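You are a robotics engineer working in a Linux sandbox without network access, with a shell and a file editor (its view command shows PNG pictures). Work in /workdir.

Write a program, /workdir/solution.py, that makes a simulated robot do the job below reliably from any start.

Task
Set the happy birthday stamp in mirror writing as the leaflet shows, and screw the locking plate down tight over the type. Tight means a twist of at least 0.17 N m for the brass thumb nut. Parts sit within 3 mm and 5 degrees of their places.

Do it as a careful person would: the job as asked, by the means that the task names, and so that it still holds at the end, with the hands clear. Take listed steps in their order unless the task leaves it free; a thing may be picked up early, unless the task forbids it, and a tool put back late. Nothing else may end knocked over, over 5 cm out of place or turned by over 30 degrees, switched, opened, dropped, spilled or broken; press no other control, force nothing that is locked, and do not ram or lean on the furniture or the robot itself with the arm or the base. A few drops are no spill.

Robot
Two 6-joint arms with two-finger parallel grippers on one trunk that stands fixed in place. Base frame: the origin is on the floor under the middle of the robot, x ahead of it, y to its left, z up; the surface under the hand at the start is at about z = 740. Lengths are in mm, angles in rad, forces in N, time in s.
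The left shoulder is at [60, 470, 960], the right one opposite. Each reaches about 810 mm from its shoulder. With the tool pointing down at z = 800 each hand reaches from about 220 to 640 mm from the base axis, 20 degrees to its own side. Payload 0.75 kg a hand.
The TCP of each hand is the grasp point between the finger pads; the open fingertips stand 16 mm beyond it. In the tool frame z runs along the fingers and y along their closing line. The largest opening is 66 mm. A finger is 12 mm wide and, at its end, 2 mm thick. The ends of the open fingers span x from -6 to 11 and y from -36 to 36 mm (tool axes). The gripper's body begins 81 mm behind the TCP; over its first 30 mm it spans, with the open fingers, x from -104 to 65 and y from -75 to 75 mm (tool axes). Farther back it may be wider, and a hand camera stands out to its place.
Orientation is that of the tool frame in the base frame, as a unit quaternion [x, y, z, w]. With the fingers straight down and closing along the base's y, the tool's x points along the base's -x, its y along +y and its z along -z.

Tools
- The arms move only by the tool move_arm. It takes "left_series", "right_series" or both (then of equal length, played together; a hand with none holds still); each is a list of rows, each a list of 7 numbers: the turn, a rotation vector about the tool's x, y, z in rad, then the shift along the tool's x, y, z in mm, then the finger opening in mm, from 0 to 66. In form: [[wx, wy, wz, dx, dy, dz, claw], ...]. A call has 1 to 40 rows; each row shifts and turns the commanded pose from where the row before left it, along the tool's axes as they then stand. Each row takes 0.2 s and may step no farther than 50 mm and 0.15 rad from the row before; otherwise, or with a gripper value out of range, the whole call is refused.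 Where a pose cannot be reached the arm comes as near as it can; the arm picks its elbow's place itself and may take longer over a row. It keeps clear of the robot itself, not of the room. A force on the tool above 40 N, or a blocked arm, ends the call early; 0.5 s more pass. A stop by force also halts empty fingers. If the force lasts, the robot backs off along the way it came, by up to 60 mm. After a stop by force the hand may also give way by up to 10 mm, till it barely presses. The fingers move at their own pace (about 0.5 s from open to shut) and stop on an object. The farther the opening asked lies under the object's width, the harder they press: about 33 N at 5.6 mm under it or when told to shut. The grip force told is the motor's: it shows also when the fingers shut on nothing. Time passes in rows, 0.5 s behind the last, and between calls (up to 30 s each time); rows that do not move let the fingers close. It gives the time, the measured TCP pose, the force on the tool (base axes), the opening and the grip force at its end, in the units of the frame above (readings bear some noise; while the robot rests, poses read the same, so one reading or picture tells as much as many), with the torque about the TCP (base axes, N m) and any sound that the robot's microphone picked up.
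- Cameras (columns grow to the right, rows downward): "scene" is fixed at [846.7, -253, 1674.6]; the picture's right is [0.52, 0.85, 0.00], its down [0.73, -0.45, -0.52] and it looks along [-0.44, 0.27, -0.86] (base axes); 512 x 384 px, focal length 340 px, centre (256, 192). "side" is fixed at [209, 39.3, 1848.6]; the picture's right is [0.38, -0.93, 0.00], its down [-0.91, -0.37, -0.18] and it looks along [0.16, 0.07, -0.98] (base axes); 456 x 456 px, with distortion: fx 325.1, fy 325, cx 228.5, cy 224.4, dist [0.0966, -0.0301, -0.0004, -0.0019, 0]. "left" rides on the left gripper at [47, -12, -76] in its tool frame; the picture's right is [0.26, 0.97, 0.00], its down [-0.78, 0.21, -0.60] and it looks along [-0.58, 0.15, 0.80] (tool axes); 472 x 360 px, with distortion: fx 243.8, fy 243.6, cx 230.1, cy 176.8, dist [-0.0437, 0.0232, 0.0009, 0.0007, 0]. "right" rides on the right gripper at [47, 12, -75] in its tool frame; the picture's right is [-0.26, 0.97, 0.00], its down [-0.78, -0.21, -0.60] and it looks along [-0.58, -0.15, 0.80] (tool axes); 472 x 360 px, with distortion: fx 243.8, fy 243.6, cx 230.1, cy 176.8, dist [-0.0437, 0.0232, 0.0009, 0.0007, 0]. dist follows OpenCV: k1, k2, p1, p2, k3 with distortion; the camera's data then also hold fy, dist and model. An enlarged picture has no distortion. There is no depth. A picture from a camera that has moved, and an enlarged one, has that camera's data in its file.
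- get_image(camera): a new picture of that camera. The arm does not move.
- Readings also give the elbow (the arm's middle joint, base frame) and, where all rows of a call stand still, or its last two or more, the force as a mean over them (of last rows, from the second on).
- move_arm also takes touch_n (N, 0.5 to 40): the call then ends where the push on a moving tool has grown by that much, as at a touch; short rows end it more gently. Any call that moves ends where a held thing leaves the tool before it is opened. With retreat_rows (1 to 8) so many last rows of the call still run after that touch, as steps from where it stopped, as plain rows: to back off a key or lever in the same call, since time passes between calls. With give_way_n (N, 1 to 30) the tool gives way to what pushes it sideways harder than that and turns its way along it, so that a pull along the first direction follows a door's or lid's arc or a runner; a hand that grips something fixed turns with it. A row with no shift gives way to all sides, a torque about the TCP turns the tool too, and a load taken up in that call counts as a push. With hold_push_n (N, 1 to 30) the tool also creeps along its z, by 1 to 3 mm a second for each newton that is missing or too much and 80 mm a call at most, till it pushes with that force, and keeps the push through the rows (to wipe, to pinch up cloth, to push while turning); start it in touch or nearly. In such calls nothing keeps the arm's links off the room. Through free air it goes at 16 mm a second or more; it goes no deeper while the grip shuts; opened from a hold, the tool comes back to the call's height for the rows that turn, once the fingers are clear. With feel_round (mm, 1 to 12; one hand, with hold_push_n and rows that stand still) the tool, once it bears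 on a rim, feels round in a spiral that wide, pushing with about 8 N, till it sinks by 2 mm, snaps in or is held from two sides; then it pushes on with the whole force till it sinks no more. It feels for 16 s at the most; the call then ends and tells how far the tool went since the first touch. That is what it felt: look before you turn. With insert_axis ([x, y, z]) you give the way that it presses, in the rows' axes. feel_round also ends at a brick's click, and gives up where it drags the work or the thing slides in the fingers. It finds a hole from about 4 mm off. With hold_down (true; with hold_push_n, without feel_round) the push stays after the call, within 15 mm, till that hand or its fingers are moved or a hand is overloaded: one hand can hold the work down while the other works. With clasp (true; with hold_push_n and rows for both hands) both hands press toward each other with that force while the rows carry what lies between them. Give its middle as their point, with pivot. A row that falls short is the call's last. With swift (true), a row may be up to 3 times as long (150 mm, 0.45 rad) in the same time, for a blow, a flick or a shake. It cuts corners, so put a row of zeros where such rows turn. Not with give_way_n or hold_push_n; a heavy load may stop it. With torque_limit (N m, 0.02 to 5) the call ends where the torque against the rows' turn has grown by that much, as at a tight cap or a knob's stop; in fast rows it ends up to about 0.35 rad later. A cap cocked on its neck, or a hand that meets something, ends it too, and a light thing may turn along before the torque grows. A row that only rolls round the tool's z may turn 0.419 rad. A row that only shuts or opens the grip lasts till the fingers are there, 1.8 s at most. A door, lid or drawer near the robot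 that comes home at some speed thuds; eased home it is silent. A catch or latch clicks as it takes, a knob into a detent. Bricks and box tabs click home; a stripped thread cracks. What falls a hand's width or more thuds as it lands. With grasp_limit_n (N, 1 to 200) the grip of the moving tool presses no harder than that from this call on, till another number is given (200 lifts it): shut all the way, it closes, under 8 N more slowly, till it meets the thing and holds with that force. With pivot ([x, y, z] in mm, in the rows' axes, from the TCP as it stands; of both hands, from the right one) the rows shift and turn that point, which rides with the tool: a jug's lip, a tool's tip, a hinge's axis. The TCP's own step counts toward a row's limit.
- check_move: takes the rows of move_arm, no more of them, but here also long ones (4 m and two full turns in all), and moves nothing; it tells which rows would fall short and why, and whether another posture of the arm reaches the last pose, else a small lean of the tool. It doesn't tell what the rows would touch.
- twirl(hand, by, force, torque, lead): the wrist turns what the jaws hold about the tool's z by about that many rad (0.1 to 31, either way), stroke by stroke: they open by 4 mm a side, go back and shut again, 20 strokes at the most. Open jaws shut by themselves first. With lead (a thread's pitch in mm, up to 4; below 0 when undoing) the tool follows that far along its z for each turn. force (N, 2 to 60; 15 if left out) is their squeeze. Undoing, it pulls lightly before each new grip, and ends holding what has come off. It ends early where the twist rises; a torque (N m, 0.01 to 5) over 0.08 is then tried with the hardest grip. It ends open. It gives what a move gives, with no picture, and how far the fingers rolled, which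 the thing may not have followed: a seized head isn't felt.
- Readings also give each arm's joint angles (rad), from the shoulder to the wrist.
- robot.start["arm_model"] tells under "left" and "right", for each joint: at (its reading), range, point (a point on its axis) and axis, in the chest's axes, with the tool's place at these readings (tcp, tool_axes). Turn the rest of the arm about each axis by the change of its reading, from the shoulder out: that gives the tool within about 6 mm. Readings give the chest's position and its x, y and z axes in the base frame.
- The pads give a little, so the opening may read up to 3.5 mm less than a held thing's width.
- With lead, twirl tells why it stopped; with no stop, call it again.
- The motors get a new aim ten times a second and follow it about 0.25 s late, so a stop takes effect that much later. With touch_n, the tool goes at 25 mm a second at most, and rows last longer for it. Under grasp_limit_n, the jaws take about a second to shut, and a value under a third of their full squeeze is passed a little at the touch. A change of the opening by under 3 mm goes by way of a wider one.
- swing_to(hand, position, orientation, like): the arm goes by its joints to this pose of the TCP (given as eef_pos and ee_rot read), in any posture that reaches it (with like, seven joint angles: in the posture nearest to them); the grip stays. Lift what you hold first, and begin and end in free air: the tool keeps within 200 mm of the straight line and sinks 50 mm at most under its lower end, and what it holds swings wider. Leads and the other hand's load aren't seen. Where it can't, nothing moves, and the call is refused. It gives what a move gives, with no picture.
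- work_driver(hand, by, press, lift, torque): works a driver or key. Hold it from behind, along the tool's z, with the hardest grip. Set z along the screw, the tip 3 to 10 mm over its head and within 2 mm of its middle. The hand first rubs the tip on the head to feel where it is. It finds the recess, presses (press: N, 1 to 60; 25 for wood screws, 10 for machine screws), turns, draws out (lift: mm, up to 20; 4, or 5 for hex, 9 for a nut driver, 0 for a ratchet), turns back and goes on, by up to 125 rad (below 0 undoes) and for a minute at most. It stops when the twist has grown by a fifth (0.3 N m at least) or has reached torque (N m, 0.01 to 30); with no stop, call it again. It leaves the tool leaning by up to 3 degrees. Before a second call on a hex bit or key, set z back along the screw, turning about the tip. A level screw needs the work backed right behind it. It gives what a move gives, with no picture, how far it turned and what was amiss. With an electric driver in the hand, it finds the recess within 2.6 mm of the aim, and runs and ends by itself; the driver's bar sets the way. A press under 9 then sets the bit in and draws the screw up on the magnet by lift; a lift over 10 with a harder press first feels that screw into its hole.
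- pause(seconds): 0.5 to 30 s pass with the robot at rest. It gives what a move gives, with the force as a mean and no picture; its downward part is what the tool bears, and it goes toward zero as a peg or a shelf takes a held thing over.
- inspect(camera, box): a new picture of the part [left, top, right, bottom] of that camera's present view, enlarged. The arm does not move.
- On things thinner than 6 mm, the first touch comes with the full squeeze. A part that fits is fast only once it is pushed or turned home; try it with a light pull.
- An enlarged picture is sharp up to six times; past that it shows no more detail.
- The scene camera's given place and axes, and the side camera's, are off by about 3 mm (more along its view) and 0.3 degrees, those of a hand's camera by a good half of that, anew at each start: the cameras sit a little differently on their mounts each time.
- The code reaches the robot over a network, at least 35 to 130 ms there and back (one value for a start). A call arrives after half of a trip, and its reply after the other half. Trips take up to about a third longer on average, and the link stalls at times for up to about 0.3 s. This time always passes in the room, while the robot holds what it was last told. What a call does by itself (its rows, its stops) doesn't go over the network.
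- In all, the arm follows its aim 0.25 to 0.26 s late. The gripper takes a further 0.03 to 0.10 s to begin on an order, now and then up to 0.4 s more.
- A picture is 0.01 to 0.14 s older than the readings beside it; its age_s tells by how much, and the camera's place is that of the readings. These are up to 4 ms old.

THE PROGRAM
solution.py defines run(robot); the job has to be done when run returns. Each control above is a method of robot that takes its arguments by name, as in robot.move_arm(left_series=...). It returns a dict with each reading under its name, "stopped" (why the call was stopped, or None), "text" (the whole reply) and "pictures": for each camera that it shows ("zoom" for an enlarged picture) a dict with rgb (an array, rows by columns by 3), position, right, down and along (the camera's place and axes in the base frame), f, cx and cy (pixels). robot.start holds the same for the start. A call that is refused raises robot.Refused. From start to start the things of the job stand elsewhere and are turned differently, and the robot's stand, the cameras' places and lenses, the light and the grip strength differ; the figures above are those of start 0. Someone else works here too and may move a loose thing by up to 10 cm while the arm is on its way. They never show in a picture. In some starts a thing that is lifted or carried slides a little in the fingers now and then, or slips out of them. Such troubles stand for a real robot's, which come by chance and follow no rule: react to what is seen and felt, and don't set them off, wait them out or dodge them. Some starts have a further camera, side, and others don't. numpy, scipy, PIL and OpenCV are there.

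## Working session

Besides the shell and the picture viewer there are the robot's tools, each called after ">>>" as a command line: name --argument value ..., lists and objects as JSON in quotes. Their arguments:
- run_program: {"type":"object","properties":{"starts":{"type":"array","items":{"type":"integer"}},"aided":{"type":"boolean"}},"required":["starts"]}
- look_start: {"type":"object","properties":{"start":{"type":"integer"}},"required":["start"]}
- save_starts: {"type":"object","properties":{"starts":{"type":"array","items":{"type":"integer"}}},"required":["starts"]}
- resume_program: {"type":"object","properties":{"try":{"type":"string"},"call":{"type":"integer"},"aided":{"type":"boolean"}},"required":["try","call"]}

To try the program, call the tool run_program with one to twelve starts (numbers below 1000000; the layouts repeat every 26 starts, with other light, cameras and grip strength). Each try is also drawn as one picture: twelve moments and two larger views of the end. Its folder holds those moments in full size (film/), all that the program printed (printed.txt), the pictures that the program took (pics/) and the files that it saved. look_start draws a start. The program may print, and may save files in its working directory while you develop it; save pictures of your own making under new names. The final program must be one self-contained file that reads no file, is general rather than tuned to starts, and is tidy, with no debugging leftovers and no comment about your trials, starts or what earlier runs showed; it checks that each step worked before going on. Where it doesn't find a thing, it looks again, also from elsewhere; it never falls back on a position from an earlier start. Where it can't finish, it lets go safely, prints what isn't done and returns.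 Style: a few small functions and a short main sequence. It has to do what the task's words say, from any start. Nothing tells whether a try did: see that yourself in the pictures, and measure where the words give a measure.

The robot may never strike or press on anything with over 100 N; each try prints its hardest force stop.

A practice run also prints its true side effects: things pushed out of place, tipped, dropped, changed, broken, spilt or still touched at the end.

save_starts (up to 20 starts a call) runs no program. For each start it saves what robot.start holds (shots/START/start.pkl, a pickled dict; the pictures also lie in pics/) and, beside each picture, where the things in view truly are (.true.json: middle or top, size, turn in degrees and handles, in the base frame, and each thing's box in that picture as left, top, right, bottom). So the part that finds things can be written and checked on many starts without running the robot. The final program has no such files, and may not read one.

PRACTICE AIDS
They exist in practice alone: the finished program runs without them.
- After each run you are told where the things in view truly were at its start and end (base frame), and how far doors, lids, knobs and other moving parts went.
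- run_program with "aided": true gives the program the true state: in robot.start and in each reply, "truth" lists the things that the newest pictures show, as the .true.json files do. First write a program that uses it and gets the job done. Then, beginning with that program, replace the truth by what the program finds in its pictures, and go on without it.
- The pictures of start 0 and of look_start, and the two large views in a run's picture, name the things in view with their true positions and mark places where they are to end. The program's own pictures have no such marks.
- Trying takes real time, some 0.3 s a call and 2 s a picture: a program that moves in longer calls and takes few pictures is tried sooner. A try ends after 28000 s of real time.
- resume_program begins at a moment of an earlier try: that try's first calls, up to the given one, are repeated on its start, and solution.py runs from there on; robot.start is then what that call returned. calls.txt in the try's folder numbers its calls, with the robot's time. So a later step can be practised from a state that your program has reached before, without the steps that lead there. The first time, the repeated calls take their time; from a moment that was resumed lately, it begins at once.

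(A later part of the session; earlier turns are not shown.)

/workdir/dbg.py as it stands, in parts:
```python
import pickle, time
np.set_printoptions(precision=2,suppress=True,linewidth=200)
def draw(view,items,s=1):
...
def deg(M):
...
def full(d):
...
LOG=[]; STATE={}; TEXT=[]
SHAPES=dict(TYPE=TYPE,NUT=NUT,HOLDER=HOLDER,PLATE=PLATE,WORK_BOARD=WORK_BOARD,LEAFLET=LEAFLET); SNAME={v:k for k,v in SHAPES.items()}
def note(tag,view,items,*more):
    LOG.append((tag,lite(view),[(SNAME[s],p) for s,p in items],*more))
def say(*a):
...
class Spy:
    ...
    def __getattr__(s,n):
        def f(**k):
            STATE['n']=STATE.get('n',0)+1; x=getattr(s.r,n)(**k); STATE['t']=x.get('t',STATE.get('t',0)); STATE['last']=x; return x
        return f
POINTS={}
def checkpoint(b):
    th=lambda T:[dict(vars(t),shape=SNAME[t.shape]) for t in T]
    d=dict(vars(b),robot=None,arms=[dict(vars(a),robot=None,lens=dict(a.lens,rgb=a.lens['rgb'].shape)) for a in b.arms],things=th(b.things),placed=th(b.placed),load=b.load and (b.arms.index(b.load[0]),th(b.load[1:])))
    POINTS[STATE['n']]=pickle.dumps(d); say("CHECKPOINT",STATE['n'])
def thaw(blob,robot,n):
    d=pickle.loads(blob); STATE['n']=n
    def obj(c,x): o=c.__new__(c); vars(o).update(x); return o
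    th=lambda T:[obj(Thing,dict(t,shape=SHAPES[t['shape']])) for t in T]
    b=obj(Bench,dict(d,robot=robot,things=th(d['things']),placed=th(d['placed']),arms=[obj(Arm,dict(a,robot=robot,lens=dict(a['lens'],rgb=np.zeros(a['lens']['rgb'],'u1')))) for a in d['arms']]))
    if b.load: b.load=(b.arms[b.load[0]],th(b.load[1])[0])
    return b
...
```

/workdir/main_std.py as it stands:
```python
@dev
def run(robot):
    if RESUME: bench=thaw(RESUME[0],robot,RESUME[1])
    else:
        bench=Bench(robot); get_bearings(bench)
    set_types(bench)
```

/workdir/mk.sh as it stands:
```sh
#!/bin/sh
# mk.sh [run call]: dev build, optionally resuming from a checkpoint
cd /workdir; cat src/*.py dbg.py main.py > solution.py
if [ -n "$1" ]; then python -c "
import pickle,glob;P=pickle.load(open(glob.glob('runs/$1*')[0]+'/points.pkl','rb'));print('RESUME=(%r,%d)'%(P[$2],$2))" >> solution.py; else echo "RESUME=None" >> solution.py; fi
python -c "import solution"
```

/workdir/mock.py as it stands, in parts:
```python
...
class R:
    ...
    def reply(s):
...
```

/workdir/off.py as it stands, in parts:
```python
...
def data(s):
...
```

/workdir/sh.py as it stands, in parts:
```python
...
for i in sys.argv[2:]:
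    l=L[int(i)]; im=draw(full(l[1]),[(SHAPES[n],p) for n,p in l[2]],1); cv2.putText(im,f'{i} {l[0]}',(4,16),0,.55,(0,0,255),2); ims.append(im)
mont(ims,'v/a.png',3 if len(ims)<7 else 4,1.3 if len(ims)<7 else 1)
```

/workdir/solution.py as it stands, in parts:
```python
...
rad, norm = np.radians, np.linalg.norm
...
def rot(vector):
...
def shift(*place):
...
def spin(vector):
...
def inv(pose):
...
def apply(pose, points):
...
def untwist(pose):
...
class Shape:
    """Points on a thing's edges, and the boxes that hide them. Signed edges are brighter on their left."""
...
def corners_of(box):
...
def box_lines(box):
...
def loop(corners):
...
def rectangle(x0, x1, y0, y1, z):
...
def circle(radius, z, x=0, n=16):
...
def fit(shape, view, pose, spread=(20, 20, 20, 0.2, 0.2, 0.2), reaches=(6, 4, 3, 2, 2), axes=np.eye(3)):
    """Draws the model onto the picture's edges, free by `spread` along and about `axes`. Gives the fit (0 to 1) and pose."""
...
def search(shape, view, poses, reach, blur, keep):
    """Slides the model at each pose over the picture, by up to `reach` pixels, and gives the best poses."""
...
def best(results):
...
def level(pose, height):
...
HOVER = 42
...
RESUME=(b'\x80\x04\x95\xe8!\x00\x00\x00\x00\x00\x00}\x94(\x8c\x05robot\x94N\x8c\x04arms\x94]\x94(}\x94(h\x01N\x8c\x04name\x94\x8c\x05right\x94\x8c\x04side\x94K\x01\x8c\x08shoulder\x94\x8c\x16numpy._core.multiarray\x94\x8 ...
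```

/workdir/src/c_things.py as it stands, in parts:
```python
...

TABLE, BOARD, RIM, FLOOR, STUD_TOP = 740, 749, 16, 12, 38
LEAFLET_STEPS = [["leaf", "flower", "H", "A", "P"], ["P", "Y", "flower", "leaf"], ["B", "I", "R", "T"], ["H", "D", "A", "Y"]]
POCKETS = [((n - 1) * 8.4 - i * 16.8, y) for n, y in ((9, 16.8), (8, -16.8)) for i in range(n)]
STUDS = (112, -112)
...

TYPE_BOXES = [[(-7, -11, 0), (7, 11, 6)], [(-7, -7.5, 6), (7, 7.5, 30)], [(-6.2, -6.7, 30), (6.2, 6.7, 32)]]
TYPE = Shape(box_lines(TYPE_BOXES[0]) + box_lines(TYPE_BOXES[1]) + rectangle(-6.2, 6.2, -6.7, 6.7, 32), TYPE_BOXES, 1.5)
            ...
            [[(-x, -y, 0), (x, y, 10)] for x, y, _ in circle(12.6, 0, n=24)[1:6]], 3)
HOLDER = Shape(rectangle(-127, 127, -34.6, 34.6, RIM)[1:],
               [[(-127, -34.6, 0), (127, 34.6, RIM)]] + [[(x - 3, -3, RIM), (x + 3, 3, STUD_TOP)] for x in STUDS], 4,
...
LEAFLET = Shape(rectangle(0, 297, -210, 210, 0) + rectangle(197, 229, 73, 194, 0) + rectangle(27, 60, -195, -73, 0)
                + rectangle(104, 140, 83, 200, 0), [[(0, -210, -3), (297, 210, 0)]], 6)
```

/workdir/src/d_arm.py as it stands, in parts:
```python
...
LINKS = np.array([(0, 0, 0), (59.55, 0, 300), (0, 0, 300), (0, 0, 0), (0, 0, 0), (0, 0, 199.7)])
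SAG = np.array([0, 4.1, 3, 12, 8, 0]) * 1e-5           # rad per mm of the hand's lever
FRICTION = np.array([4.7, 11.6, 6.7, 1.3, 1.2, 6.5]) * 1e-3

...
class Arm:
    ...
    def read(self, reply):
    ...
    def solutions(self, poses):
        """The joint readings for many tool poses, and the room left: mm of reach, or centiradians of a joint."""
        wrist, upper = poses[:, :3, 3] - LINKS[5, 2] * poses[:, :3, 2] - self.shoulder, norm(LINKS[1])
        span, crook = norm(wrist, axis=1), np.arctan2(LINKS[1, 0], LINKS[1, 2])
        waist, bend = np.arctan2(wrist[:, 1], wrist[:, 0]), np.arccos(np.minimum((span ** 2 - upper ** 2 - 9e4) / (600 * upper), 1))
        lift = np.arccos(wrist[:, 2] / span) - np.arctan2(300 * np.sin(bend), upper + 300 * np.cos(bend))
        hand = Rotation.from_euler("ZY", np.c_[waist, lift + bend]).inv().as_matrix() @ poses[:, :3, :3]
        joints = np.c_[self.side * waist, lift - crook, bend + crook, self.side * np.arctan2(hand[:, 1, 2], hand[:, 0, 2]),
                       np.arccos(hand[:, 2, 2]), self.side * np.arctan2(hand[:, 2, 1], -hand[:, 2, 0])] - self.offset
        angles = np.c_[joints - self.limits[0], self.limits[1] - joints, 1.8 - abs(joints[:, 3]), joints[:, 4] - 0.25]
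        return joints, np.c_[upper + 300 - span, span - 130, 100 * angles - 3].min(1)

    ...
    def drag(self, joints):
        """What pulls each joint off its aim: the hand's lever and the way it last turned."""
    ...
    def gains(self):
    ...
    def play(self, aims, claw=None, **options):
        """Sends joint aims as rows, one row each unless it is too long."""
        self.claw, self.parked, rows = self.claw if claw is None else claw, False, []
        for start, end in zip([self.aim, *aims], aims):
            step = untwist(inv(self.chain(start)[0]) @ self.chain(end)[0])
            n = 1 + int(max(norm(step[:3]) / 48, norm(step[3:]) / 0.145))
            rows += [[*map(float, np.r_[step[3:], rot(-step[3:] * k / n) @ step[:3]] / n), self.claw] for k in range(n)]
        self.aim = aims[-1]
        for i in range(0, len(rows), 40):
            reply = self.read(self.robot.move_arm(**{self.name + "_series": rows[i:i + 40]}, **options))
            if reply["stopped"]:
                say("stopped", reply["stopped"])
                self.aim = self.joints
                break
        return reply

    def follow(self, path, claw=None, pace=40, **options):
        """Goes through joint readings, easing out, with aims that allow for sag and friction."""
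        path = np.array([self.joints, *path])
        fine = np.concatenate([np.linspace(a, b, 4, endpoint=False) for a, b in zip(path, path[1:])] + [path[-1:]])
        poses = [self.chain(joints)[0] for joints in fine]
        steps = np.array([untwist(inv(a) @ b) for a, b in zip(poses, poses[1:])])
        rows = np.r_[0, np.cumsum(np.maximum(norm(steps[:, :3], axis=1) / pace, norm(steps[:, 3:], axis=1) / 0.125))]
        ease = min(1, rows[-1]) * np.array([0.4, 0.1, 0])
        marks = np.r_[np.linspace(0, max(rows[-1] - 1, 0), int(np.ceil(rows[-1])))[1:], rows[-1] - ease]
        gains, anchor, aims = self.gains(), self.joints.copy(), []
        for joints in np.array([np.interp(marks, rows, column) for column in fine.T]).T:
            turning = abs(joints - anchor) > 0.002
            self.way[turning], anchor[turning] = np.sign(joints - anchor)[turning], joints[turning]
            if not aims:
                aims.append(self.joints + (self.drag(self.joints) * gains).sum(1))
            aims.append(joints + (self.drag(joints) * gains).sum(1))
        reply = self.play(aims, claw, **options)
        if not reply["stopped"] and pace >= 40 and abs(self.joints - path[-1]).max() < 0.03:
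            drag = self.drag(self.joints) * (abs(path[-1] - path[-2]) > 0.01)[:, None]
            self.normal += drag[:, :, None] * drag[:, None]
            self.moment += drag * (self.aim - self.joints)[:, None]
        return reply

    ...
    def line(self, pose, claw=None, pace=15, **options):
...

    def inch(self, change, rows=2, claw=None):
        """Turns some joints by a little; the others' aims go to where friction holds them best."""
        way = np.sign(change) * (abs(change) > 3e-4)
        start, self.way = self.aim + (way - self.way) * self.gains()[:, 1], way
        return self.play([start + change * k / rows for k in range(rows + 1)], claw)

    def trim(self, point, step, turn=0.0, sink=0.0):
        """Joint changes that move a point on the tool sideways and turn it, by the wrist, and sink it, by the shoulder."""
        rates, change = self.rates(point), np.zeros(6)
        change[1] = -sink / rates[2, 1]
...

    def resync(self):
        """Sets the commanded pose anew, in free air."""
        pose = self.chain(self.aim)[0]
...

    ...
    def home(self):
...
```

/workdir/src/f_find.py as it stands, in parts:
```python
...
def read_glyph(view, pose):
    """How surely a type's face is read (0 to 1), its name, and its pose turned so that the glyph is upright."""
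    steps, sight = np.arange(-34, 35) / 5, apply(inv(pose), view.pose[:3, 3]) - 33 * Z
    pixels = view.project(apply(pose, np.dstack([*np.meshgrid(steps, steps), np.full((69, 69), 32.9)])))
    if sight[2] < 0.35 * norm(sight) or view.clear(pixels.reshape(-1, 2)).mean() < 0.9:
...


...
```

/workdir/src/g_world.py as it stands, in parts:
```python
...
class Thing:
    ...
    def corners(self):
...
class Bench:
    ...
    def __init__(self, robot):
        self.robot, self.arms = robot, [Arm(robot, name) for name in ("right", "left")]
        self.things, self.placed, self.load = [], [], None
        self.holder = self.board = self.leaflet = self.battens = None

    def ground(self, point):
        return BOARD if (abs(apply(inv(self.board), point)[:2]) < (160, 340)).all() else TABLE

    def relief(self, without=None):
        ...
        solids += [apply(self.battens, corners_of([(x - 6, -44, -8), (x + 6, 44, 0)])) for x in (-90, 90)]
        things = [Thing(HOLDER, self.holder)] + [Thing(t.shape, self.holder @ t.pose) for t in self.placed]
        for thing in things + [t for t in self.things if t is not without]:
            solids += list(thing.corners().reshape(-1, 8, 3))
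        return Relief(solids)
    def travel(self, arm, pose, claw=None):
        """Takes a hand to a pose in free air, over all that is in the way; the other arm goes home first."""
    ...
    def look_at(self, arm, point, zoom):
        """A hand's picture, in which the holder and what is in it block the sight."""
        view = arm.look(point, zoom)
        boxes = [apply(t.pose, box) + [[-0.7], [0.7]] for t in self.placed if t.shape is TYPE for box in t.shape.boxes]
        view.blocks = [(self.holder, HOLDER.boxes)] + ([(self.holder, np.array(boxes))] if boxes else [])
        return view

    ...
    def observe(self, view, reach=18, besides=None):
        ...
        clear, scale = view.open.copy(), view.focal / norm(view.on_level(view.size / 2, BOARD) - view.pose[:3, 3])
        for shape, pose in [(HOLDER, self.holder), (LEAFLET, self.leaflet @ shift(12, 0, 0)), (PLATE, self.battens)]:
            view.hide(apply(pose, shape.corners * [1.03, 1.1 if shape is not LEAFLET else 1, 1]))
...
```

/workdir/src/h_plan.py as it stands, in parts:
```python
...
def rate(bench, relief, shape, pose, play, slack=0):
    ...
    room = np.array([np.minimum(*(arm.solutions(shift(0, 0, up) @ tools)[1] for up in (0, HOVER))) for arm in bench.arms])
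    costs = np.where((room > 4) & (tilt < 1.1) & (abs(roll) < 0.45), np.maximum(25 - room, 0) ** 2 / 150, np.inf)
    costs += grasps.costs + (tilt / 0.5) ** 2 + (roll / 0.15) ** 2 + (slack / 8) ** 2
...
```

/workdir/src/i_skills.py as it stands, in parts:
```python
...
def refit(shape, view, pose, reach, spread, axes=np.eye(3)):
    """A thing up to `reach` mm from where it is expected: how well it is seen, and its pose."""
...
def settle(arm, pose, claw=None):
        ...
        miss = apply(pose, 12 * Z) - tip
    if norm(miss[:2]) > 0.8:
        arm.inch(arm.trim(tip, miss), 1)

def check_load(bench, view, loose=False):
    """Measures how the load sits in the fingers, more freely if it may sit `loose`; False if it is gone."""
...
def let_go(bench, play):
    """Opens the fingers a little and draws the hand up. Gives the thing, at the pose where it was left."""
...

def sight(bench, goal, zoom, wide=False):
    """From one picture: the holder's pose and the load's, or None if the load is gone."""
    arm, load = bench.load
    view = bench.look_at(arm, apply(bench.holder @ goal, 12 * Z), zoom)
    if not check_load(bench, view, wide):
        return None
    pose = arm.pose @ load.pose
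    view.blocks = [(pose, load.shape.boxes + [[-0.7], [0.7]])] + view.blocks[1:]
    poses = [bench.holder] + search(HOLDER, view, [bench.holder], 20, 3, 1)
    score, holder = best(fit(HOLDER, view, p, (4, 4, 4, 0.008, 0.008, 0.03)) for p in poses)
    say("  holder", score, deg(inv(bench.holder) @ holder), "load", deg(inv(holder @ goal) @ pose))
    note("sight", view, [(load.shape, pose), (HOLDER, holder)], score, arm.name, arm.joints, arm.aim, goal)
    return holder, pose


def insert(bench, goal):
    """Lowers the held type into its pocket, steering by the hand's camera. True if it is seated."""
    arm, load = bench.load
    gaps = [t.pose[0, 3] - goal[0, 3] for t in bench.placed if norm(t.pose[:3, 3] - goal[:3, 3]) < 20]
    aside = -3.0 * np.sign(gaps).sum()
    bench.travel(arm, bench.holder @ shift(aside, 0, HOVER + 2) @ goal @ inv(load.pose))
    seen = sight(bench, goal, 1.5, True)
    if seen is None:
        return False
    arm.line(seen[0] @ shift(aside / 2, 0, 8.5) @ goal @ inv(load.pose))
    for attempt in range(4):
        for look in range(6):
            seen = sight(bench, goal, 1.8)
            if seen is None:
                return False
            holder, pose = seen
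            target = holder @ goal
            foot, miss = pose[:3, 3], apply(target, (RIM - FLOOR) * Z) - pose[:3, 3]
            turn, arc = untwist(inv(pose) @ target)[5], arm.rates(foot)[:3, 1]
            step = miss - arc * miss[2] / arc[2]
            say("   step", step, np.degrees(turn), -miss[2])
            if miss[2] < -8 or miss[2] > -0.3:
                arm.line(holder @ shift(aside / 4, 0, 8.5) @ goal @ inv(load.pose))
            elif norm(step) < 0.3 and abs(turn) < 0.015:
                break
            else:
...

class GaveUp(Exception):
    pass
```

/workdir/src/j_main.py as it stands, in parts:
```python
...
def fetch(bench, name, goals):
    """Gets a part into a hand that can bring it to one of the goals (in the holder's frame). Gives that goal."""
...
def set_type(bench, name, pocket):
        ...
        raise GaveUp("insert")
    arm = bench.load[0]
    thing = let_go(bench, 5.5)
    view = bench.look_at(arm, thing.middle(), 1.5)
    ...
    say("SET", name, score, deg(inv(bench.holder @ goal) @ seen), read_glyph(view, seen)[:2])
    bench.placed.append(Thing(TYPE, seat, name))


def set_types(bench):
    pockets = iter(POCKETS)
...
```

```bash
cd /workdir
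cp main_std.py main.py
python - <<'E'
def sub(p,a,b,n=1):
    s=open(p).read(); assert a in s,(p,a); open(p,'w').write(s.replace(a,b) if n==0 else s.replace(a,b,n))
def cut(p,a,b,new):
    s=open(p).read(); i=s.index(a); j=s.index(b,i) if b else len(s); open(p,'w').write(s[:i]+new+s[j:])
open('ed.py','w').write('''def sub(p,a,b,n=1):
    p='/workdir/src/'+p; s=open(p).read(); assert a in s,(p,a); open(p,'w').write(s.replace(a,b) if n==0 else s.replace(a,b,n))
def cut(p,a,b,new):
    p='/workdir/src/'+p; s=open(p).read(); i=s.index(a); j=s.index(b,i) if b else len(s); open(p,'w').write(s[:i]+new+s[j:])
''')
E
python - <<'E'
from ed import *
cut('c_things.py','TYPE_BOXES','NUT =','''TYPE_BOXES = np.array([[(-6.9, -10.85, 0), (6.9, 10.85, 5.9)], [(-6.9, -7.4, 5.9), (6.9, 7.4, 29.6)],
                       [(-6.1, -6.6, 29.6), (6.1, 6.6, 31.6)]])
TYPE = Shape(box_lines(TYPE_BOXES[0]) + box_lines(TYPE_BOXES[1]) + rectangle(-6.1, 6.1, -6.6, 6.6, 31.6), TYPE_BOXES, 1.5)
''')
cut('c_things.py','HOLDER =','WORK_BOARD','''PLATE_LINES = ([line for z in (0, 4) for line in rectangle(-126, 126, -29, 29, z) + rectangle(-76.2, 76.2, 8.7, 24.9, z)
                + rectangle(-76.2, 76.2, -24.9, -8.7, z)] + [line for x in STUDS for line in loop(circle(3.9, 4, x, 8))])
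PLATE_BOXES = np.array([[(-126, -29, 0), (-76.2, 29, 4)], [(76.2, -29, 0), (126, 29, 4)], [(-126, -8.7, 0), (126, 8.7, 4)],
                        [(-126, 24.9, 0), (126, 29, 4)], [(-126, -29, 0), (126, -24.9, 4)]])
PLATE = Shape(PLATE_LINES, PLATE_BOXES, 4)
''')
open('src/c_things.py','a').write('''

def stamp_with(parts):
    """The holder with the parts that are in it."""
    lines = rectangle(-127, 127, -34.6, 34.6, RIM)[1:]
    boxes = [[(-127, -34.6, 0), (127, 34.6, RIM)]] + [[(x - 3, -3, RIM), (x + 3, 3, STUD_TOP)] for x in STUDS]
    signed, free = rectangle(-99.2, 99.2, -34, -29.8, RIM + 0.5), set(POCKETS)
    for part in parts:
        place = part.pose[:3, 3]
        boxes += list(part.shape.boxes + place)
        free = {pocket for pocket in free if norm(place[:2] - pocket) > 1}
        lines += [line + place for line in {TYPE: box_lines(TYPE_BOXES[1]), PLATE: PLATE_LINES}.get(part.shape, [])]
    signed += [(b, a) for x, y in sorted(free) for a, b in rectangle(x - 7.65, x + 7.65, y - 11.6, y + 11.6, RIM)]
    return Shape(lines, boxes, 4, signed)


HOLDER = stamp_with([])
''')
sub('f_find.py','np.full((69, 69), 32.9)','np.full((69, 69), 32.5)')
sub('f_find.py','np.dstack([*np.meshgrid(steps, steps)','np.dstack([*np.meshgrid(steps, steps)')
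sub('f_find.py','np.arange(-34, 35) / 5,','np.arange(-34, 35) / 5.06,')
cut('g_world.py','        boxes = [apply(t.pose, box)','        return view','''        view.blocks = [(self.holder, self.stamp.boxes)]
''')
sub('g_world.py','self.things, self.placed, self.load = [], [], None','self.things, self.placed, self.load, self.stamp = [], [], None, HOLDER')
cut('g_world.py','        things = [Thing(HOLDER','            solids += list','''        for thing in [Thing(self.stamp, self.holder)] + [t for t in self.things if t is not without]:
''')
sub('g_world.py','    def ground(self','''    def place(self, part):
        self.placed.append(part)
        self.stamp = stamp_with(self.placed)

    def ground(self''')
sub('g_world.py','[(HOLDER, self.holder), (LEAFLET','[(self.stamp, self.holder), (LEAFLET')
cut('d_arm.py','    def inch(','    def trim(','')
sub('d_arm.py','    def resync(','''    def wiggle_down(self, point, miss, turn, depth, radius, sway):
        """Moves a point on the tool by `miss`, then presses it `depth` deeper while the wrist circles for the opening."""
        start = self.aim + self.trim(point, miss, turn, -miss[2])
        start[1] += (1 - self.way[1]) * self.gains()[1, 1]
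        self.way[1], sink, aims = 1, self.trim(point, 0 * X, 0, depth), [(self.aim + start) / 2, start]
        for k in range(15):
            size, share = min(1, (k + 2) / 8, (14 - k) / 2), np.full(6, k / 14)
            share[1] = min(1, (k + 1) * 1.7 / depth)
            aims.append(start + sink * share + size * self.trim(point, rot(Z * k * 1.05) @ X * radius, sway * np.sin(k * 1.7)))
        return self.play(aims)

    def resync(''')
sub('d_arm.py','''                self.aim = self.joints
                break''','''                self.way[:] = 0
                self.aim = self.joints + (self.drag(self.joints) * self.gains()).sum(1)
                self.resync()
                break''')
sub('i_skills.py','''    if norm(miss[:2]) > 0.8:
        arm.inch(arm.trim(tip, miss), 1)''','''    if norm(miss[:2]) > 1.3:
        arm.play([arm.aim + arm.trim(tip, miss)])''')
cut('i_skills.py','def sight(','class GaveUp','''def sight(bench, goal, zoom, wide=False):
    """Takes a picture, measures the holder anew and gives the load's pose relative to the goal, or None if it is gone."""
    arm, load = bench.load
    view = bench.look_at(arm, apply(arm.pose, 30 * Z), zoom)
    if not check_load(bench, view, wide):
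        return None
    pose = arm.pose @ load.pose
    view.blocks = [(pose, load.shape.boxes + [[-0.7], [0.7]])]
    poses = [bench.holder] + search(bench.stamp, view, [bench.holder], 20, 3, 1)
    score, holder = best(fit(bench.stamp, view, p, (4, 4, 4, 0.008, 0.008, 0.03)) for p in poses)
    say("  holder", score, deg(inv(bench.holder) @ holder), "load", deg(inv(holder @ goal) @ pose))
    note("sight", view, [(load.shape, pose), (bench.stamp, holder)], score, arm.name, arm.joints, arm.aim, goal)
    bench.holder = holder
    return untwist(inv(holder @ goal) @ pose)


def over(bench, goal, height, aside=0):
    """The tool's pose that holds the load above its goal."""
    return bench.holder @ shift(aside, 0, height) @ goal @ inv(bench.load[1].pose)


def press_in(bench, goal, offset, entry, depth, radius, sway=0.0):
    """Lowers the load, now at `offset` from its goal, to the height `entry` and works it `depth` down from there."""
    arm, load = bench.load
    foot = (arm.pose @ load.pose)[:3, 3]
    arm.wiggle_down(foot, apply(bench.holder @ goal, entry * Z) - foot, -offset[5], depth, radius, sway)


def insert(bench, goal):
    """Lowers the held type into its pocket, steering by the hand's camera. True if it is seated."""
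    arm, entry = bench.load[0], RIM - FLOOR
    aside = 3 * np.sign([goal[0, 3] - t.pose[0, 3] for t in bench.placed if norm(t.pose[:3, 3] - goal[:3, 3]) < 20]).sum()
    bench.travel(arm, over(bench, goal, HOVER + 2, aside))
    offset, pressed = sight(bench, goal, 1.4, True), 0
    for _ in range(14):
        if offset is None:
            return False
        if offset[2] < 1.7 and norm(offset[:2]) < 2:
            return True
        if offset[2] > entry + 7 or norm(offset[:2]) > 4.5 or pressed % 2:
            if offset[2] < entry + 3:
                arm.line(over(bench, goal, entry + 14, aside / 2))
            arm.line(over(bench, goal, entry + 3.5, aside / 3))
            pressed += pressed % 2
        else:
            press_in(bench, goal, offset, entry, 5, 2.4 + 0.3 * pressed, 0.004 * pressed)
            pressed += 1
        offset = sight(bench, goal, 1.7)
    return False


def lay_plate(bench, goal):
    """Lowers the held plate over the types and studs. True if it is down."""
    arm, entry = bench.load[0], FLOOR + 31 - goal[2, 3]
    bench.travel(arm, over(bench, goal, HOVER))
    offset = sight(bench, goal, 1.1, True)
    for _ in range(14):
        if offset is None:
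            return False
        if offset[2] < 3:
            return True
        if offset[2] < entry - 6:
            press_in(bench, goal, offset, offset[2] - 2, offset[2] - 1, 1.5, 0.01)
        elif offset[2] > entry + 9 or norm(offset[:2]) > 4 or abs(offset[5]) > 0.03:
            arm.line(over(bench, goal, entry + 6))
        else:
            press_in(bench, goal, offset, entry, 9, 2, 0.015)
        offset = sight(bench, goal, 1.1)
    return False


''')
sub('j_main.py','''    arm = bench.load[0]
''','''    arm, bench.holder = bench.load[0], level(bench.holder, BOARD)
''')
sub('j_main.py','''    bench.placed.append(Thing(TYPE, seat, name))''','''    bench.place(Thing(TYPE, seat, name))''')
sub('j_main.py','''def set_types(''','''def set_plate(bench):
    checkpoint(bench)
    goal = fetch(bench, "plate", [shift(0, 0, FLOOR + 9) @ spin(Z * turn) for turn in (0, np.pi)])
    checkpoint(bench)
    if not lay_plate(bench, goal):
        raise GaveUp("plate")
    arm, seat = bench.load[0], shift(0, 0, FLOOR + 6)
    let_go(bench, 5.5)
    view = bench.look_at(arm, apply(bench.holder, 20 * Z), 1)
    score, seen = refit(PLATE, view, bench.holder @ seat, 3, (3, 3, 3, 0.02, 0.02, 0.03))
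    note("set", view, [(PLATE, seen)], score)
    say("SET plate", score, deg(inv(bench.holder @ seat) @ seen))
    bench.place(Thing(PLATE, seat, "plate"))
    checkpoint(bench)


def set_types(''')
E
python - <<'E'
p='dbg.py'; s=open(p).read()
s=s.replace("[(SNAME[s],p) for s,p in items]","[(SNAME.get(s) or (s.points.astype('f4'),s.ways.astype('f2'),s.signed,s.boxes),p) for s,p in items]")
s=s.replace("d=dict(vars(b),robot=None,","d=dict(vars(b),robot=None,stamp=None,")
s=s.replace("    if b.load: b.load=","    b.stamp=stamp_with(b.placed)\n    if b.load: b.load=")
s+='''def shp(n):
    if isinstance(n,str): return SHAPES[n]
    o=Shape.__new__(Shape); o.points,o.ways,o.signed,o.boxes=n[0].astype(float),n[1].astype(float),n[2],n[3]; o.corners=np.concatenate([corners_of(b) for b in o.boxes]); o.middle=(o.corners.min(0)+o.corners.max(0))/2; return o
'''
open(p,'w').write(s)
E
sed -i 's/SHAPES\[n\]/shp(n)/' sh.py; echo "    set_plate(bench)" >> main.py; cp main.py main_std.py; ./mk.sh 018 83; python -m pyflakes solution.py 2>/dev/null | head; cat plantest.py | head -50
```

```text
from off import *
import sys
BOARDS={0:(438,-16,205,47,-1),1:(544,38,212,-45,-8),2:(490,37,217,-59,4),3:(491,35,211,-6,-2),4:(494,34,200,-10,-3),5:(438,-12,222,5,-11.6),6:(490,34,188,10,1),7:(493,-15,213,1,2.5),8:(486,-20,190,-20,-3),9:(442,-16,195,-65,1),10:(487,-16,211,-70,-3.5),11:(483,13,228,-18,-5),12:(493,-12,191,-26,-2),13:(490,-19,217,-21,5),14:(487,-18,182,60,0),15:(490,-14,188,-75,2),16:(438,-10,190,56,-1),17:(488,86,192,58,0),18:(492,30,185,61,3),19:(489,85,227,-7,0)}
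class R:
    def __init__(s,n): s.start=pickle.load(open(f'shots/{n}/start.pkl','rb'))
def world(n):
    b=Bench(R(n)); x,y,lx,ly,a=BOARDS[n]; b.board=shift(x,y,BOARD); b.leaflet=b.board@shift(lx,ly,0)@spin(Z*rad(a))@spin(-Y*rad(60)); b.battens=b.board@shift(95,0,8)@spin(-Z*np.pi/2)
    h=[t for f in glob.glob(f'shots/{n}/pics/*.true.json') for t in json.load(open(f))['things'] if 'holder' in t['name']][0]
    b.holder=shift(*h['centre'][:2],BOARD)@spin(Z*rad(h['yaw'])); b.things=[Thing(PLATE,b.battens,'plate')]
    for t in truth(n):
        nm=t['name'].replace('letter ','').replace(' type',''); nm=nm.upper() if len(nm)==1 else nm
        turn=rot(Z*rad(t['yaw']))@rot(rad(t['tilt'])*(X if t['tilt']==98 else Y))
        b.things.append(Thing(TYPE,frame(turn,t['centre'])@shift(0,0,-16.5),nm))
    return b
if __name__=='__main__':
  for n in map(int,sys.argv[1:]):
    b=world(n); pockets=iter(POCKETS); out=[]; t0=time.process_time()
    for step in LEAFLET_STEPS:
        for name,pocket in sorted(zip(step,pockets),key=lambda p:abs(p[1][0])):
            seat=shift(*pocket,FLOOR); goals=[b.holder@g for g in [seat,seat@spin(Z*np.pi)][:1+(name in SYMMETRIC)]]
            sh=min((a.shoulder for a in b.arms),key=lambda s:norm(s-goals[0][:3,3])); T=[t for t in b.things if t.name==name]
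            if T:
                th=min(T,key=lambda t:norm(t.middle()-sh)); s=name[0]+':'
                for it in range(5):
                    cost,arm,tool,k,dest,final=plan(b,th,goals); s+=f"{arm.name[0]}{cost:.0f}"
                    th.pose=dest
                    if final: s+=f"/{np.degrees(np.arccos(-tool[2,2])):.0f}"; break
                b.things.remove(th); out.append(s)
            b.placed.append(Thing(TYPE,seat,name))
    p=b.things[0]; cost,arm,tool,k,dest,final=plan(b,p,[b.holder@shift(0,0,21)@spin(Z*a) for a in(0,np.pi)])
    print(n,' '.join(out),'plate',round(cost),deg(GRASPS[PLATE].poses[k])[0].round(),round(np.degrees(np.arccos(-tool[2,2]))),round(time.process_time()-t0),flush=True)
```

>>> resume_program --try "018_start0" --call 83

```text
start 0: the program ran to its end; ended at 329 s after 70 calls; force stops 0; side effects: type a16 is still touched; picture: runs/022_start0/film.png
truly, at the start (base frame, mm): greeting stamp holder middle [410.0, -15.0, 768.0], turned -90.0 degrees; leaf type middle [345.0, 86.0, 766.0], turned -137.0 degrees; flower type middle [418.0, 324.0, 766.0], turned 56.0 degrees; letter h type middle [508.0, 321.0, 766.0], turned 2.0 degrees; letter a type middle [450.0, 377.0, 757.0], turned 92.0 degrees; letter p type middle [286.0, -76.0, 766.0], turned 42.0 degrees; letter p type middle [339.0, -137.0, 766.0], turned 25.0 degrees; letter y type middle [323.0, -293.0, 766.0], turned -84.0 degrees; flower type middle [400.0, 162.0, 766.0], turned 42.0 degrees; leaf type middle [628.0, 224.0, 755.0], turned -82.0 degrees; letter b type middle [504.0, -262.0, 766.0], turned 144.0 degrees; letter i type middle [481.0, -119.0, 766.0], turned -117.0 degrees; letter r type middle [250.0, 247.0, 757.0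], turned 103.0 degrees; letter t type middle [497.0, 137.0, 766.0], turned 172.0 degrees; letter h type middle [281.0, -127.0, 766.0], turned 63.0 degrees; letter d type middle [284.0, 67.0, 766.0], turned 171.0 degrees
truly, at the end (base frame, mm): greeting stamp holder middle [411.0, -16.0, 768.0], turned -90.0 degrees; leaf type middle [345.0, 86.0, 766.0], turned -137.0 degrees; flower type middle [418.0, 324.0, 766.0], turned 56.0 degrees; letter h type middle [508.0, 321.0, 766.0], turned 2.0 degrees; letter a type middle [450.0, 377.0, 757.0], turned 92.0 degrees; letter p type middle [286.0, -76.0, 766.0], turned 42.0 degrees; letter p type middle [428.0, -16.0, 778.0], turned -90.0 degrees; letter y type middle [323.0, -293.0, 766.0], turned -84.0 degrees; flower type middle [400.0, 162.0, 766.0], turned 42.0 degrees; leaf type middle [628.0, 224.0, 755.0], turned -82.0 degrees; letter b type middle [504.0, -262.0, 766.0], turned 144.0 degrees; letter i type middle [481.0, -119.0, 766.0], turned -118.0 degrees; letter r type middle [250.0, 247.0, 757.0], turned 103.0 degrees; letter t type middle [497.0, 137.0, 766.0], turned 172.0 degrees; letter h type middle [281.0, -127.0, 766.0], turned 63.0 degrees; letter d type middle [284.0, 67.0, 766.0], turned 170.0 degrees
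n run
    set_types(bench)
    ~~~~~~~~~^^^^^^^
  File "solution.py", line 1196, in set_types
    set_type(bench, name, pocket)
    ~~~~~~~~^^^^^^^^^^^^^^^^^^^^^
  File "solution.py", line 1164, in set_type
    raise GaveUp("insert")
<run_path>.GaveUp: insert

cpu 15 t 329.1
```

```bash
cd /workdir; grep -v "held\|settle" runs/022*/log.txt | cut -c1-150 | head -120
```

```text
[0 t0 c83] CHECKPOINT 83
[0 t0 c83] plan P [ 344. -137.  761.] right 0.50 True tilt 10.42 333
[1 t239 c86]   hover 0.60 [-0.46 -0.48  3.56  0.15  0.82  0.27]
[2 t250 c92]   holder 0.75 [ 1.04 -0.12 -0.6  -0.06 -0.2   0.03] load [-2.79  0.24 46.38  0.15  0.28 -0.12]
[3 t252 c94]   holder 0.69 [ 0.41 -0.63 -0.05 -0.06 -0.09 -0.11] load [-0.04  0.09  7.93  0.17 -0.02  0.28]
[4 t257 c96]   holder 0.66 [ 1.88  0.69 -0.29 -0.01 -0.03  0.23] load [-0.65  0.43 -1.29  0.3  -0.37 -0.02]
[6 t260 c99] SET P 0.57 [-0.48 -0.39 -1.34 -0.11  0.72  0.32] (np.float32(0.8152229), 'P')
[6 t260 c99] CHECKPOINT 99
[6 t260 c99] plan A [ 710. -249.  752.] right 21.11 False tilt 50.54 187
[7 t267 c101]   hover 0.48 [-4.47  0.2  -0.59 -0.83 -0.63 -0.14]
[8 t282 c110]   put [ 0.07 -2.19 -2.4  -0.57 -0.14 -0.26]
[9 t287 c114]   stands 0.66 [ 0.66 -0.87 -2.61 -0.45 -2.2   1.07]
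[9 t287 c114] plan A [350. -29. 762.] right 1.44 True tilt 2.24 221
[10 t291 c116]   hover 0.58 [ 2.73 -0.24  3.2  -0.33  1.36 -1.7 ]
[11 t302 c124]   holder 0.71 [-2.68  1.41 -0.44 -0.11  0.09 -0.03] load [ 3.89  3.28 43.42 -0.13 -0.1   0.01]
[12 t305 c126]   holder 0.62 [ 0.15 -0.15  0.26  0.08  0.11 -0.  ] load [ 0.36  5.72  5.88 -0.21  0.26 -0.18]
[13 t308 c129]   holder 0.61 [-0.09  0.14  0.15  0.05 -0.   -0.05] load [-0.02  6.45  8.74  0.22  0.5  -0.23]
[14 t310 c131]   holder 0.61 [ 0.06 -0.01  0.04  0.    0.01 -0.08] load [-0.86  7.35 10.05  0.56  0.55 -0.28]
[15 t312 c133]   holder 0.63 [ 0.31 -0.13  0.05 -0.08 -0.04  0.1 ] load [ 0.39  6.11  8.48  0.48  0.42 -0.38]
[16 t313 c135]   holder 0.62 [-0.16 -0.3  -0.35  0.02  0.01  0.05] load [ 0.45  5.76  7.58  0.48  0.42 -0.39]
[17 t315 c137]   holder 0.66 [ 0.22  0.23  0.04  0.06  0.01 -0.05] load [ 0.12  5.61 10.95  0.26  0.32 -0.31]
[18 t317 c139]   holder 0.66 [-0.03 -0.08  0.19 -0.03  0.07 -0.03] load [-0.38  6.12 11.35  0.39  0.43 -0.2 ]
[19 t319 c141]   holder 0.68 [-0.26  0.52  0.23  0.03  0.02  0.01] load [-0.97  6.63 11.91  0.61  0.59 -0.17]
[20 t320 c143]   holder 0.69 [ 0.08  0.07  0.32 -0.02  0.02  0.  ] load [-0.99  6.48 12.1   0.57  0.57 -0.16]
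[21 t322 c145]   holder 0.69 [-0.2   0.02  0.18  0.02  0.08 -0.06] load [-1.41  7.03 13.09  0.65  0.54 -0.11]
[22 t324 c147]   holder 0.69 [ 0.45 -0.19 -0.45  0.01 -0.02 -0.01] load [-1.45  6.92 12.32  0.65  0.56 -0.09]
[23 t326 c149]   holder 0.63 [ 0.06 -0.15 -0.71 -0.05 -0.04  0.03] load [ 1.15  4.7  10.45  0.16  0.01 -0.24]
[24 t327 c151]   holder 0.68 [-0.06  0.3   0.08 -0.02 -0.05  0.06] load [-0.71  6.08 12.44  0.47  0.43 -0.23]
[25 t329 c153]   holder 0.65 [-0.36 -0.71  0.07  0.   -0.03  0.  ] load [ 0.3   5.26 10.91  0.32  0.24 -0.3 ]
Traceback (most recent call last):
  File "solution.py", line 1242, in run
    try: f(Spy(robot))
         ~^^^^^^^^^^^^
  File "solution.py", line 1254, in run
    set_types(bench)
    ~~~~~~~~~^^^^^^^
  File "solution.py", line 1196, in set_types
    set_type(bench, name, pocket)
    ~~~~~~~~^^^^^^^^^^^^^^^^^^^^^
  File "solution.py", line 1164, in set_type
    raise GaveUp("insert")
<run_path>.GaveUp: insert
```

```bash
cd /workdir; cat > an27.py <<'E'
import sys,glob; sys.path.insert(0,'/workdir')
from solution import *
L=pickle.load(open(glob.glob('runs/'+sys.argv[1]+'*')[0]+'/data.pkl','rb'))
for i,l in enumerate(L):
    if l[0]!='sight': continue
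    q,aim=l[5],l[6]
    print(i,l[4],q,((aim-q)*1e3).round().astype(int))
E
python an27.py 022 | head -12; sed -n 99,126p runs/022*/calls.txt | tr '\n' ';'; grep "held\|settle" runs/022*/log.txt | head -12
```

```text
2 right [ 0.87  0.86  0.95  0.07  1.19 -0.73] [  2 -11 -16   6   0   3]
3 right [ 0.87  0.91  0.99  0.07  1.1  -0.75] [ -7 -11  -2   6  -4  -7]
4 right [ 0.87  0.92  1.    0.07  1.09 -0.75] [ -5 -11  -6   7   1  -2]
11 right [ 0.88  0.92  0.85 -0.05  1.37  2.44] [ -1 -37  24   1 -15  12]
12 right [ 0.88  0.98  0.85 -0.04  1.3   2.45] [ 13 -35  39  -2 -22  11]
13 right [ 0.88  0.98  0.85 -0.05  1.3   2.46] [ 12 -49  37   0 -18   7]
14 right [ 0.88  0.98  0.85 -0.06  1.3   2.46] [ 12 -46  34   2 -12   5]
15 right [ 0.88  0.98  0.85 -0.06  1.31  2.46] [ 13 -45  27   0 -11   9]
16 right [ 0.88  0.98  0.86 -0.06  1.3   2.46] [ 11 -42  16   1   1   7]
17 right [ 0.88  0.98  0.84 -0.06  1.32  2.46] [ 12 -41  28   1 -11   5]
18 right [ 0.88  0.98  0.84 -0.06  1.32  2.46] [ 12 -42  31  -1 -16   8]
19 right [ 0.88  0.98  0.84 -0.06  1.32  2.46] [ 12 -41  32   0 -12  10]
99 260.2 s inspect;100 266.7 s move_arm;101 266.8 s inspect;102 269.4 s move_arm;103 270.8 s move_arm;104 271.6 s move_arm;105 272.7 s move_arm;106 274.6 s move_arm;107 274.6 s inspect;108 279.7 s move_arm;109 279.8 s inspect;110 282.1 s move_arm;111 283.3 s move_arm;112 285.3 s move_arm;113 286.6 s move_arm;114 286.6 s inspect;115 290.6 s move_arm;116 290.6 s inspect;117 292.7 s move_arm;118 294.1 s move_arm;119 294.9 s move_arm;120 296.1 s move_arm;121 297.9 s move_arm;122 298.0 s inspect;123 302.1 s move_arm;124 302.2 s inspect;125 304.6 s move_arm;126 304.7 s inspect;[1 t241 c87]   settle [-0.03 -0.2   0.23]
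[1 t244 c90]   held 0.62 [-1.53 -0.45 -0.62 -0.01 -0.5  -0.44] 13.60
[2 t250 c92]   held 0.62 [ 0.12 -0.04 -0.05 -0.35 -0.08 -0.13] 13.60
[3 t252 c94]   held 0.62 [-0.   -0.07  0.1  -0.03  0.1  -0.02] 13.60
[4 t257 c96]   held 0.58 [ 0.22  0.02  0.01  0.11 -0.29  0.05] 13.60
[7 t269 c102]   settle [-0.11 -0.35 -2.67]
[7 t275 c107]   held 0.71 [-1.2   0.66  2.64  0.41  0.88 -0.35] 14.20
[8 t280 c109]   held 0.63 [-0.59 -0.38 -2.32 -0.33  2.86 -0.19] 14.10
[10 t293 c117]   settle [-1.15  2.68  6.  ]
[10 t298 c122]   held 0.64 [-0.36  0.73 -0.87  0.35  0.5  -0.72] 13.90
[11 t302 c124]   held 0.60 [ 0.08 -0.19 -0.15 -0.34 -0.01 -0.11] 13.90
[12 t305 c126]   held 0.61 [-0.41  0.07 -0.19  0.05  0.37  0.1 ] 13.80
```

```bash
cd /workdir; python - <<'E'
from ed import *
sub('c_things.py','740, 749, 16, 12, 38','740, 749, 17, 12, 38')
p='dbg.py'; s=open(p).read()
s=s.replace("STATE['last']=x; return x","STATE['last']=x\n            odd=[l for l in x['text'].split('\\n') if l.split(':')[0] not in x and 'icture' not in l and 'pics' not in l]\n            if odd: say('TEXT',n,' | '.join(odd)[:400])\n            return x")
open(p,'w').write(s)
E
cat > main.py <<'E'
@dev
def run(robot):
    bench=thaw(RESUME[0],robot,RESUME[1]); arm=bench.arms[0]
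    bench.travel(arm,arm.home(),66); base=arm.aim.copy()
    for e in (0.6,0.5,0.4,0.35,0.3,0.25,0.2,0.1):
        a=np.array([0.3,0.7,e,0,1.2,0]); arm.play(list(np.linspace(arm.aim,a,6)[1:])); say('E',e,arm.aim-arm.joints)
        arm.play(list(np.linspace(arm.aim,[0.3,0.7,0.8,0,1.2,0],6)[1:])); say('back',arm.aim-arm.joints); arm.resync()
    say(arm.limits,arm.offset)
E
sed -i 's/precision=2/precision=3/' dbg.py; ./mk.sh 022 99;  sed -i 's/precision=3/precision=2/' dbg.py
```

```text
(no output)
```

>>> resume_program --try "022_start0" --call 99

```text
start 0: the program ran to its end; ended at 303 s after 25 calls; force stops 0; side effects: none; picture: runs/023_start0/film.png
truly, at the start (base frame, mm): greeting stamp holder middle [410.0, -15.0, 768.0], turned -90.0 degrees; leaf type middle [345.0, 86.0, 766.0], turned -137.0 degrees; flower type middle [418.0, 324.0, 766.0], turned 56.0 degrees; letter h type middle [508.0, 321.0, 766.0], turned 2.0 degrees; letter a type middle [450.0, 377.0, 757.0], turned 92.0 degrees; letter p type middle [286.0, -76.0, 766.0], turned 42.0 degrees; letter p type middle [339.0, -137.0, 766.0], turned 25.0 degrees; letter y type middle [323.0, -293.0, 766.0], turned -84.0 degrees; flower type middle [400.0, 162.0, 766.0], turned 42.0 degrees; leaf type middle [628.0, 224.0, 755.0], turned -82.0 degrees; letter b type middle [504.0, -262.0, 766.0], turned 144.0 degrees; letter i type middle [481.0, -119.0, 766.0], turned -117.0 degrees; letter r type middle [250.0, 247.0, 757.0], turned 103.0 degrees; letter t type middle [497.0, 137.0, 766.0], turned 172.0 degrees; letter h type middle [281.0, -127.0, 766.0], turned 63.0 degrees; letter d type middle [284.0, 67.0, 766.0], turned 171.0 degrees
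truly, at the end (base frame, mm): greeting stamp holder middle [410.0, -17.0, 768.0], turned -90.0 degrees; leaf type middle [345.0, 86.0, 766.0], turned -137.0 degrees; flower type middle [418.0, 324.0, 766.0], turned 56.0 degrees; letter h type middle [508.0, 321.0, 766.0], turned 2.0 degrees; letter a type middle [450.0, 377.0, 757.0], turned 92.0 degrees; letter p type middle [286.0, -76.0, 766.0], turned 42.0 degrees; letter p type middle [427.0, -17.0, 778.0], turned -90.0 degrees; letter y type middle [323.0, -293.0, 766.0], turned -84.0 degrees; flower type middle [400.0, 162.0, 766.0], turned 42.0 degrees; leaf type middle [628.0, 224.0, 755.0], turned -82.0 degrees; letter b type middle [504.0, -262.0, 766.0], turned 144.0 degrees; letter i type middle [481.0, -119.0, 766.0], turned -117.0 degrees; letter r type middle [250.0, 247.0, 757.0], turned 103.0 degrees; letter t type middle [497.0, 137.0, 766.0], turned 172.0 degrees; letter h type middle [281.0, -127.0, 766.0], turned 63.0 degrees; letter d type middle [284.0, 67.0, 766.0], turned 171.0 degrees
cpu 1 t 302.8
```

```bash
cd /workdir; cat runs/023*/log.txt | cut -c1-300 | head -50
```

```text
[0 t268 c101] E 0.60 [-0.002 -0.023  0.005  0.005 -0.016  0.003]
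[0 t270 c102] back [-0.002 -0.023 -0.015  0.002  0.004  0.002]
[0 t272 c104] E 0.50 [-0.002 -0.024 -0.029 -0.003 -0.003  0.003]
[0 t274 c105] back [-0.002 -0.019 -0.005  0.003  0.001  0.   ]
[0 t276 c107] E 0.40 [-0.002 -0.028 -0.019 -0.002 -0.001  0.002]
[0 t278 c108] back [-0.002 -0.019 -0.003  0.    -0.001  0.002]
[0 t280 c110] E 0.35 [-0.002 -0.028 -0.027  0.     0.004  0.002]
[0 t282 c111] back [-0.002 -0.019 -0.001  0.    -0.006  0.002]
[0 t284 c113] E 0.30 [-0.002 -0.044  0.042  0.    -0.037  0.003]
[0 t286 c114] back [ 0.    -0.037  0.02   0.003 -0.013 -0.002]
[0 t288 c116] E 0.25 [-0.002 -0.047  0.006  0.005 -0.025  0.   ]
[0 t290 c117] back [ 0.    -0.03  -0.003  0.     0.001 -0.002]
[0 t293 c119] E 0.20 [-0.002  0.002 -0.058  0.005  0.017  0.   ]
[0 t296 c120] back [ 0.    -0.023  0.006  0.    -0.004 -0.002]
[0 t299 c122] E 0.10 [-0.002  0.014 -0.122  0.003  0.046  0.   ]
[0 t302 c123] back [ 0.    -0.01  -0.008  0.002  0.003 -0.002]
[0 t303 c124] [[-3.054 -1.815  0.035 -3.054 -1.833 -3.054]
 [ 3.054  1.222  3.107  3.054  2.199  3.054]] [-0.028  0.007  0.002  0.056 -0.009 -0.042]
```

```bash
cd /workdir; python - <<'E'
from ed import *
cut('d_arm.py','        span, crook =','        lift = ','''        span, crook = norm(wrist, axis=1), np.arctan2(LINKS[1, 0], LINKS[1, 2])
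        reach = norm(upper * Z + rot(Y * (STRAIGHTEST + self.offset[2] - crook)) @ LINKS[2])
        waist, bend = np.arctan2(wrist[:, 1], wrist[:, 0]), np.arccos((np.minimum(span, reach) ** 2 - upper ** 2 - 9e4) / (600 * upper))
''')
sub('d_arm.py','np.c_[upper + 300 - span, span - 130','np.c_[reach - span, span - 130')
sub('d_arm.py','FRICTION = np','STRAIGHTEST = 0.375                                    # the least elbow reading that the arm follows well\nFRICTION = np')
sub('d_arm.py','''        if not reply["stopped"] and pace >= 40 and abs(self.joints - path[-1]).max() < 0.03:
''','''        if not reply["stopped"] and pace >= 40 and abs(self.joints - path[-1]).max() > 0.022:
            say("resync", (self.joints - path[-1]) * 1e3)
            self.resync()
        elif not reply["stopped"] and pace >= 40:
''')
sub('h_plan.py','(room > 4) &','(room > 2) &')
E
cp main_std.py main.py; ./mk.sh 022 99
```

```text
(no output)
```

>>> resume_program --try "022_start0" --call 99

```text
start 0: the program ran to its end; ended at 1160 s after 443 calls; force stops 0; side effects: none; picture: runs/024_start0/film.png
truly, at the start (base frame, mm): greeting stamp holder middle [410.0, -15.0, 768.0], turned -90.0 degrees; leaf type middle [345.0, 86.0, 766.0], turned -137.0 degrees; flower type middle [418.0, 324.0, 766.0], turned 56.0 degrees; letter h type middle [508.0, 321.0, 766.0], turned 2.0 degrees; letter a type middle [450.0, 377.0, 757.0], turned 92.0 degrees; letter p type middle [286.0, -76.0, 766.0], turned 42.0 degrees; letter p type middle [339.0, -137.0, 766.0], turned 25.0 degrees; letter y type middle [323.0, -293.0, 766.0], turned -84.0 degrees; flower type middle [400.0, 162.0, 766.0], turned 42.0 degrees; leaf type middle [628.0, 224.0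, 755.0], turned -82.0 degrees; letter b type middle [504.0, -262.0, 766.0], turned 144.0 degrees; letter i type middle [481.0, -119.0, 766.0], turned -117.0 degrees; letter r type middle [250.0, 247.0, 757.0], turned 103.0 degrees; letter t type middle [497.0, 137.0, 766.0], turned 172.0 degrees; letter h type middle [281.0, -127.0, 766.0], turned 63.0 degrees; letter d type middle [284.0, 67.0, 766.0], turned 171.0 degrees
truly, at the end (base frame, mm): greeting stamp holder middle [411.0, -18.0, 768.0], turned -91.0 degrees; leaf type middle [426.0, -86.0, 778.0], turned -91.0 degrees; flower type middle [428.0, 33.0, 778.0], turned -91.0 degrees; letter h type middle [394.0, -10.0, 778.0], turned 89.0 degrees; letter a type middle [394.0, 24.0, 778.0], turned -92.0 degrees; letter p type middle [428.0, -1.0, 778.0], turned -91.0 degrees; letter p type middle [427.0, -18.0, 778.0], turned -91.0 degrees; letter y type middle [428.0, 16.0, 778.0], turned -90.0 degrees; flower type middle [427.0, -69.0, 778.0], turned -91.0 degrees; leaf type middle [428.0, 50.0, 778.0], turned 89.0 degrees; letter b type middle [393.0, -77.0, 778.0], turned -91.0 degrees; letter i type middle [393.0, -60.0, 778.0], turned 89.0 degrees; letter r type middle [394.0, -44.0, 778.0], turned -91.0 degrees; letter t type middle [394.0, -26.0, 778.0], turned -92.0 degrees; letter h type middle [427.0, -52.0, 778.0], turned -91.0 degrees; letter d type middle [394.0, 8.0, 778.0], turned -91.0 degrees
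in (0, np.pi)])
  File "solution.py", line 1153, in fetch
    thing = find(bench, name, apply(bench.holder, goals[0][:3, 3]), lost)
  File "solution.py", line 1146, in find
    raise GaveUp(f"no {name} is to be seen")
<run_path>.GaveUp: no plate is to be seen

cpu 171 t 1160.2
```

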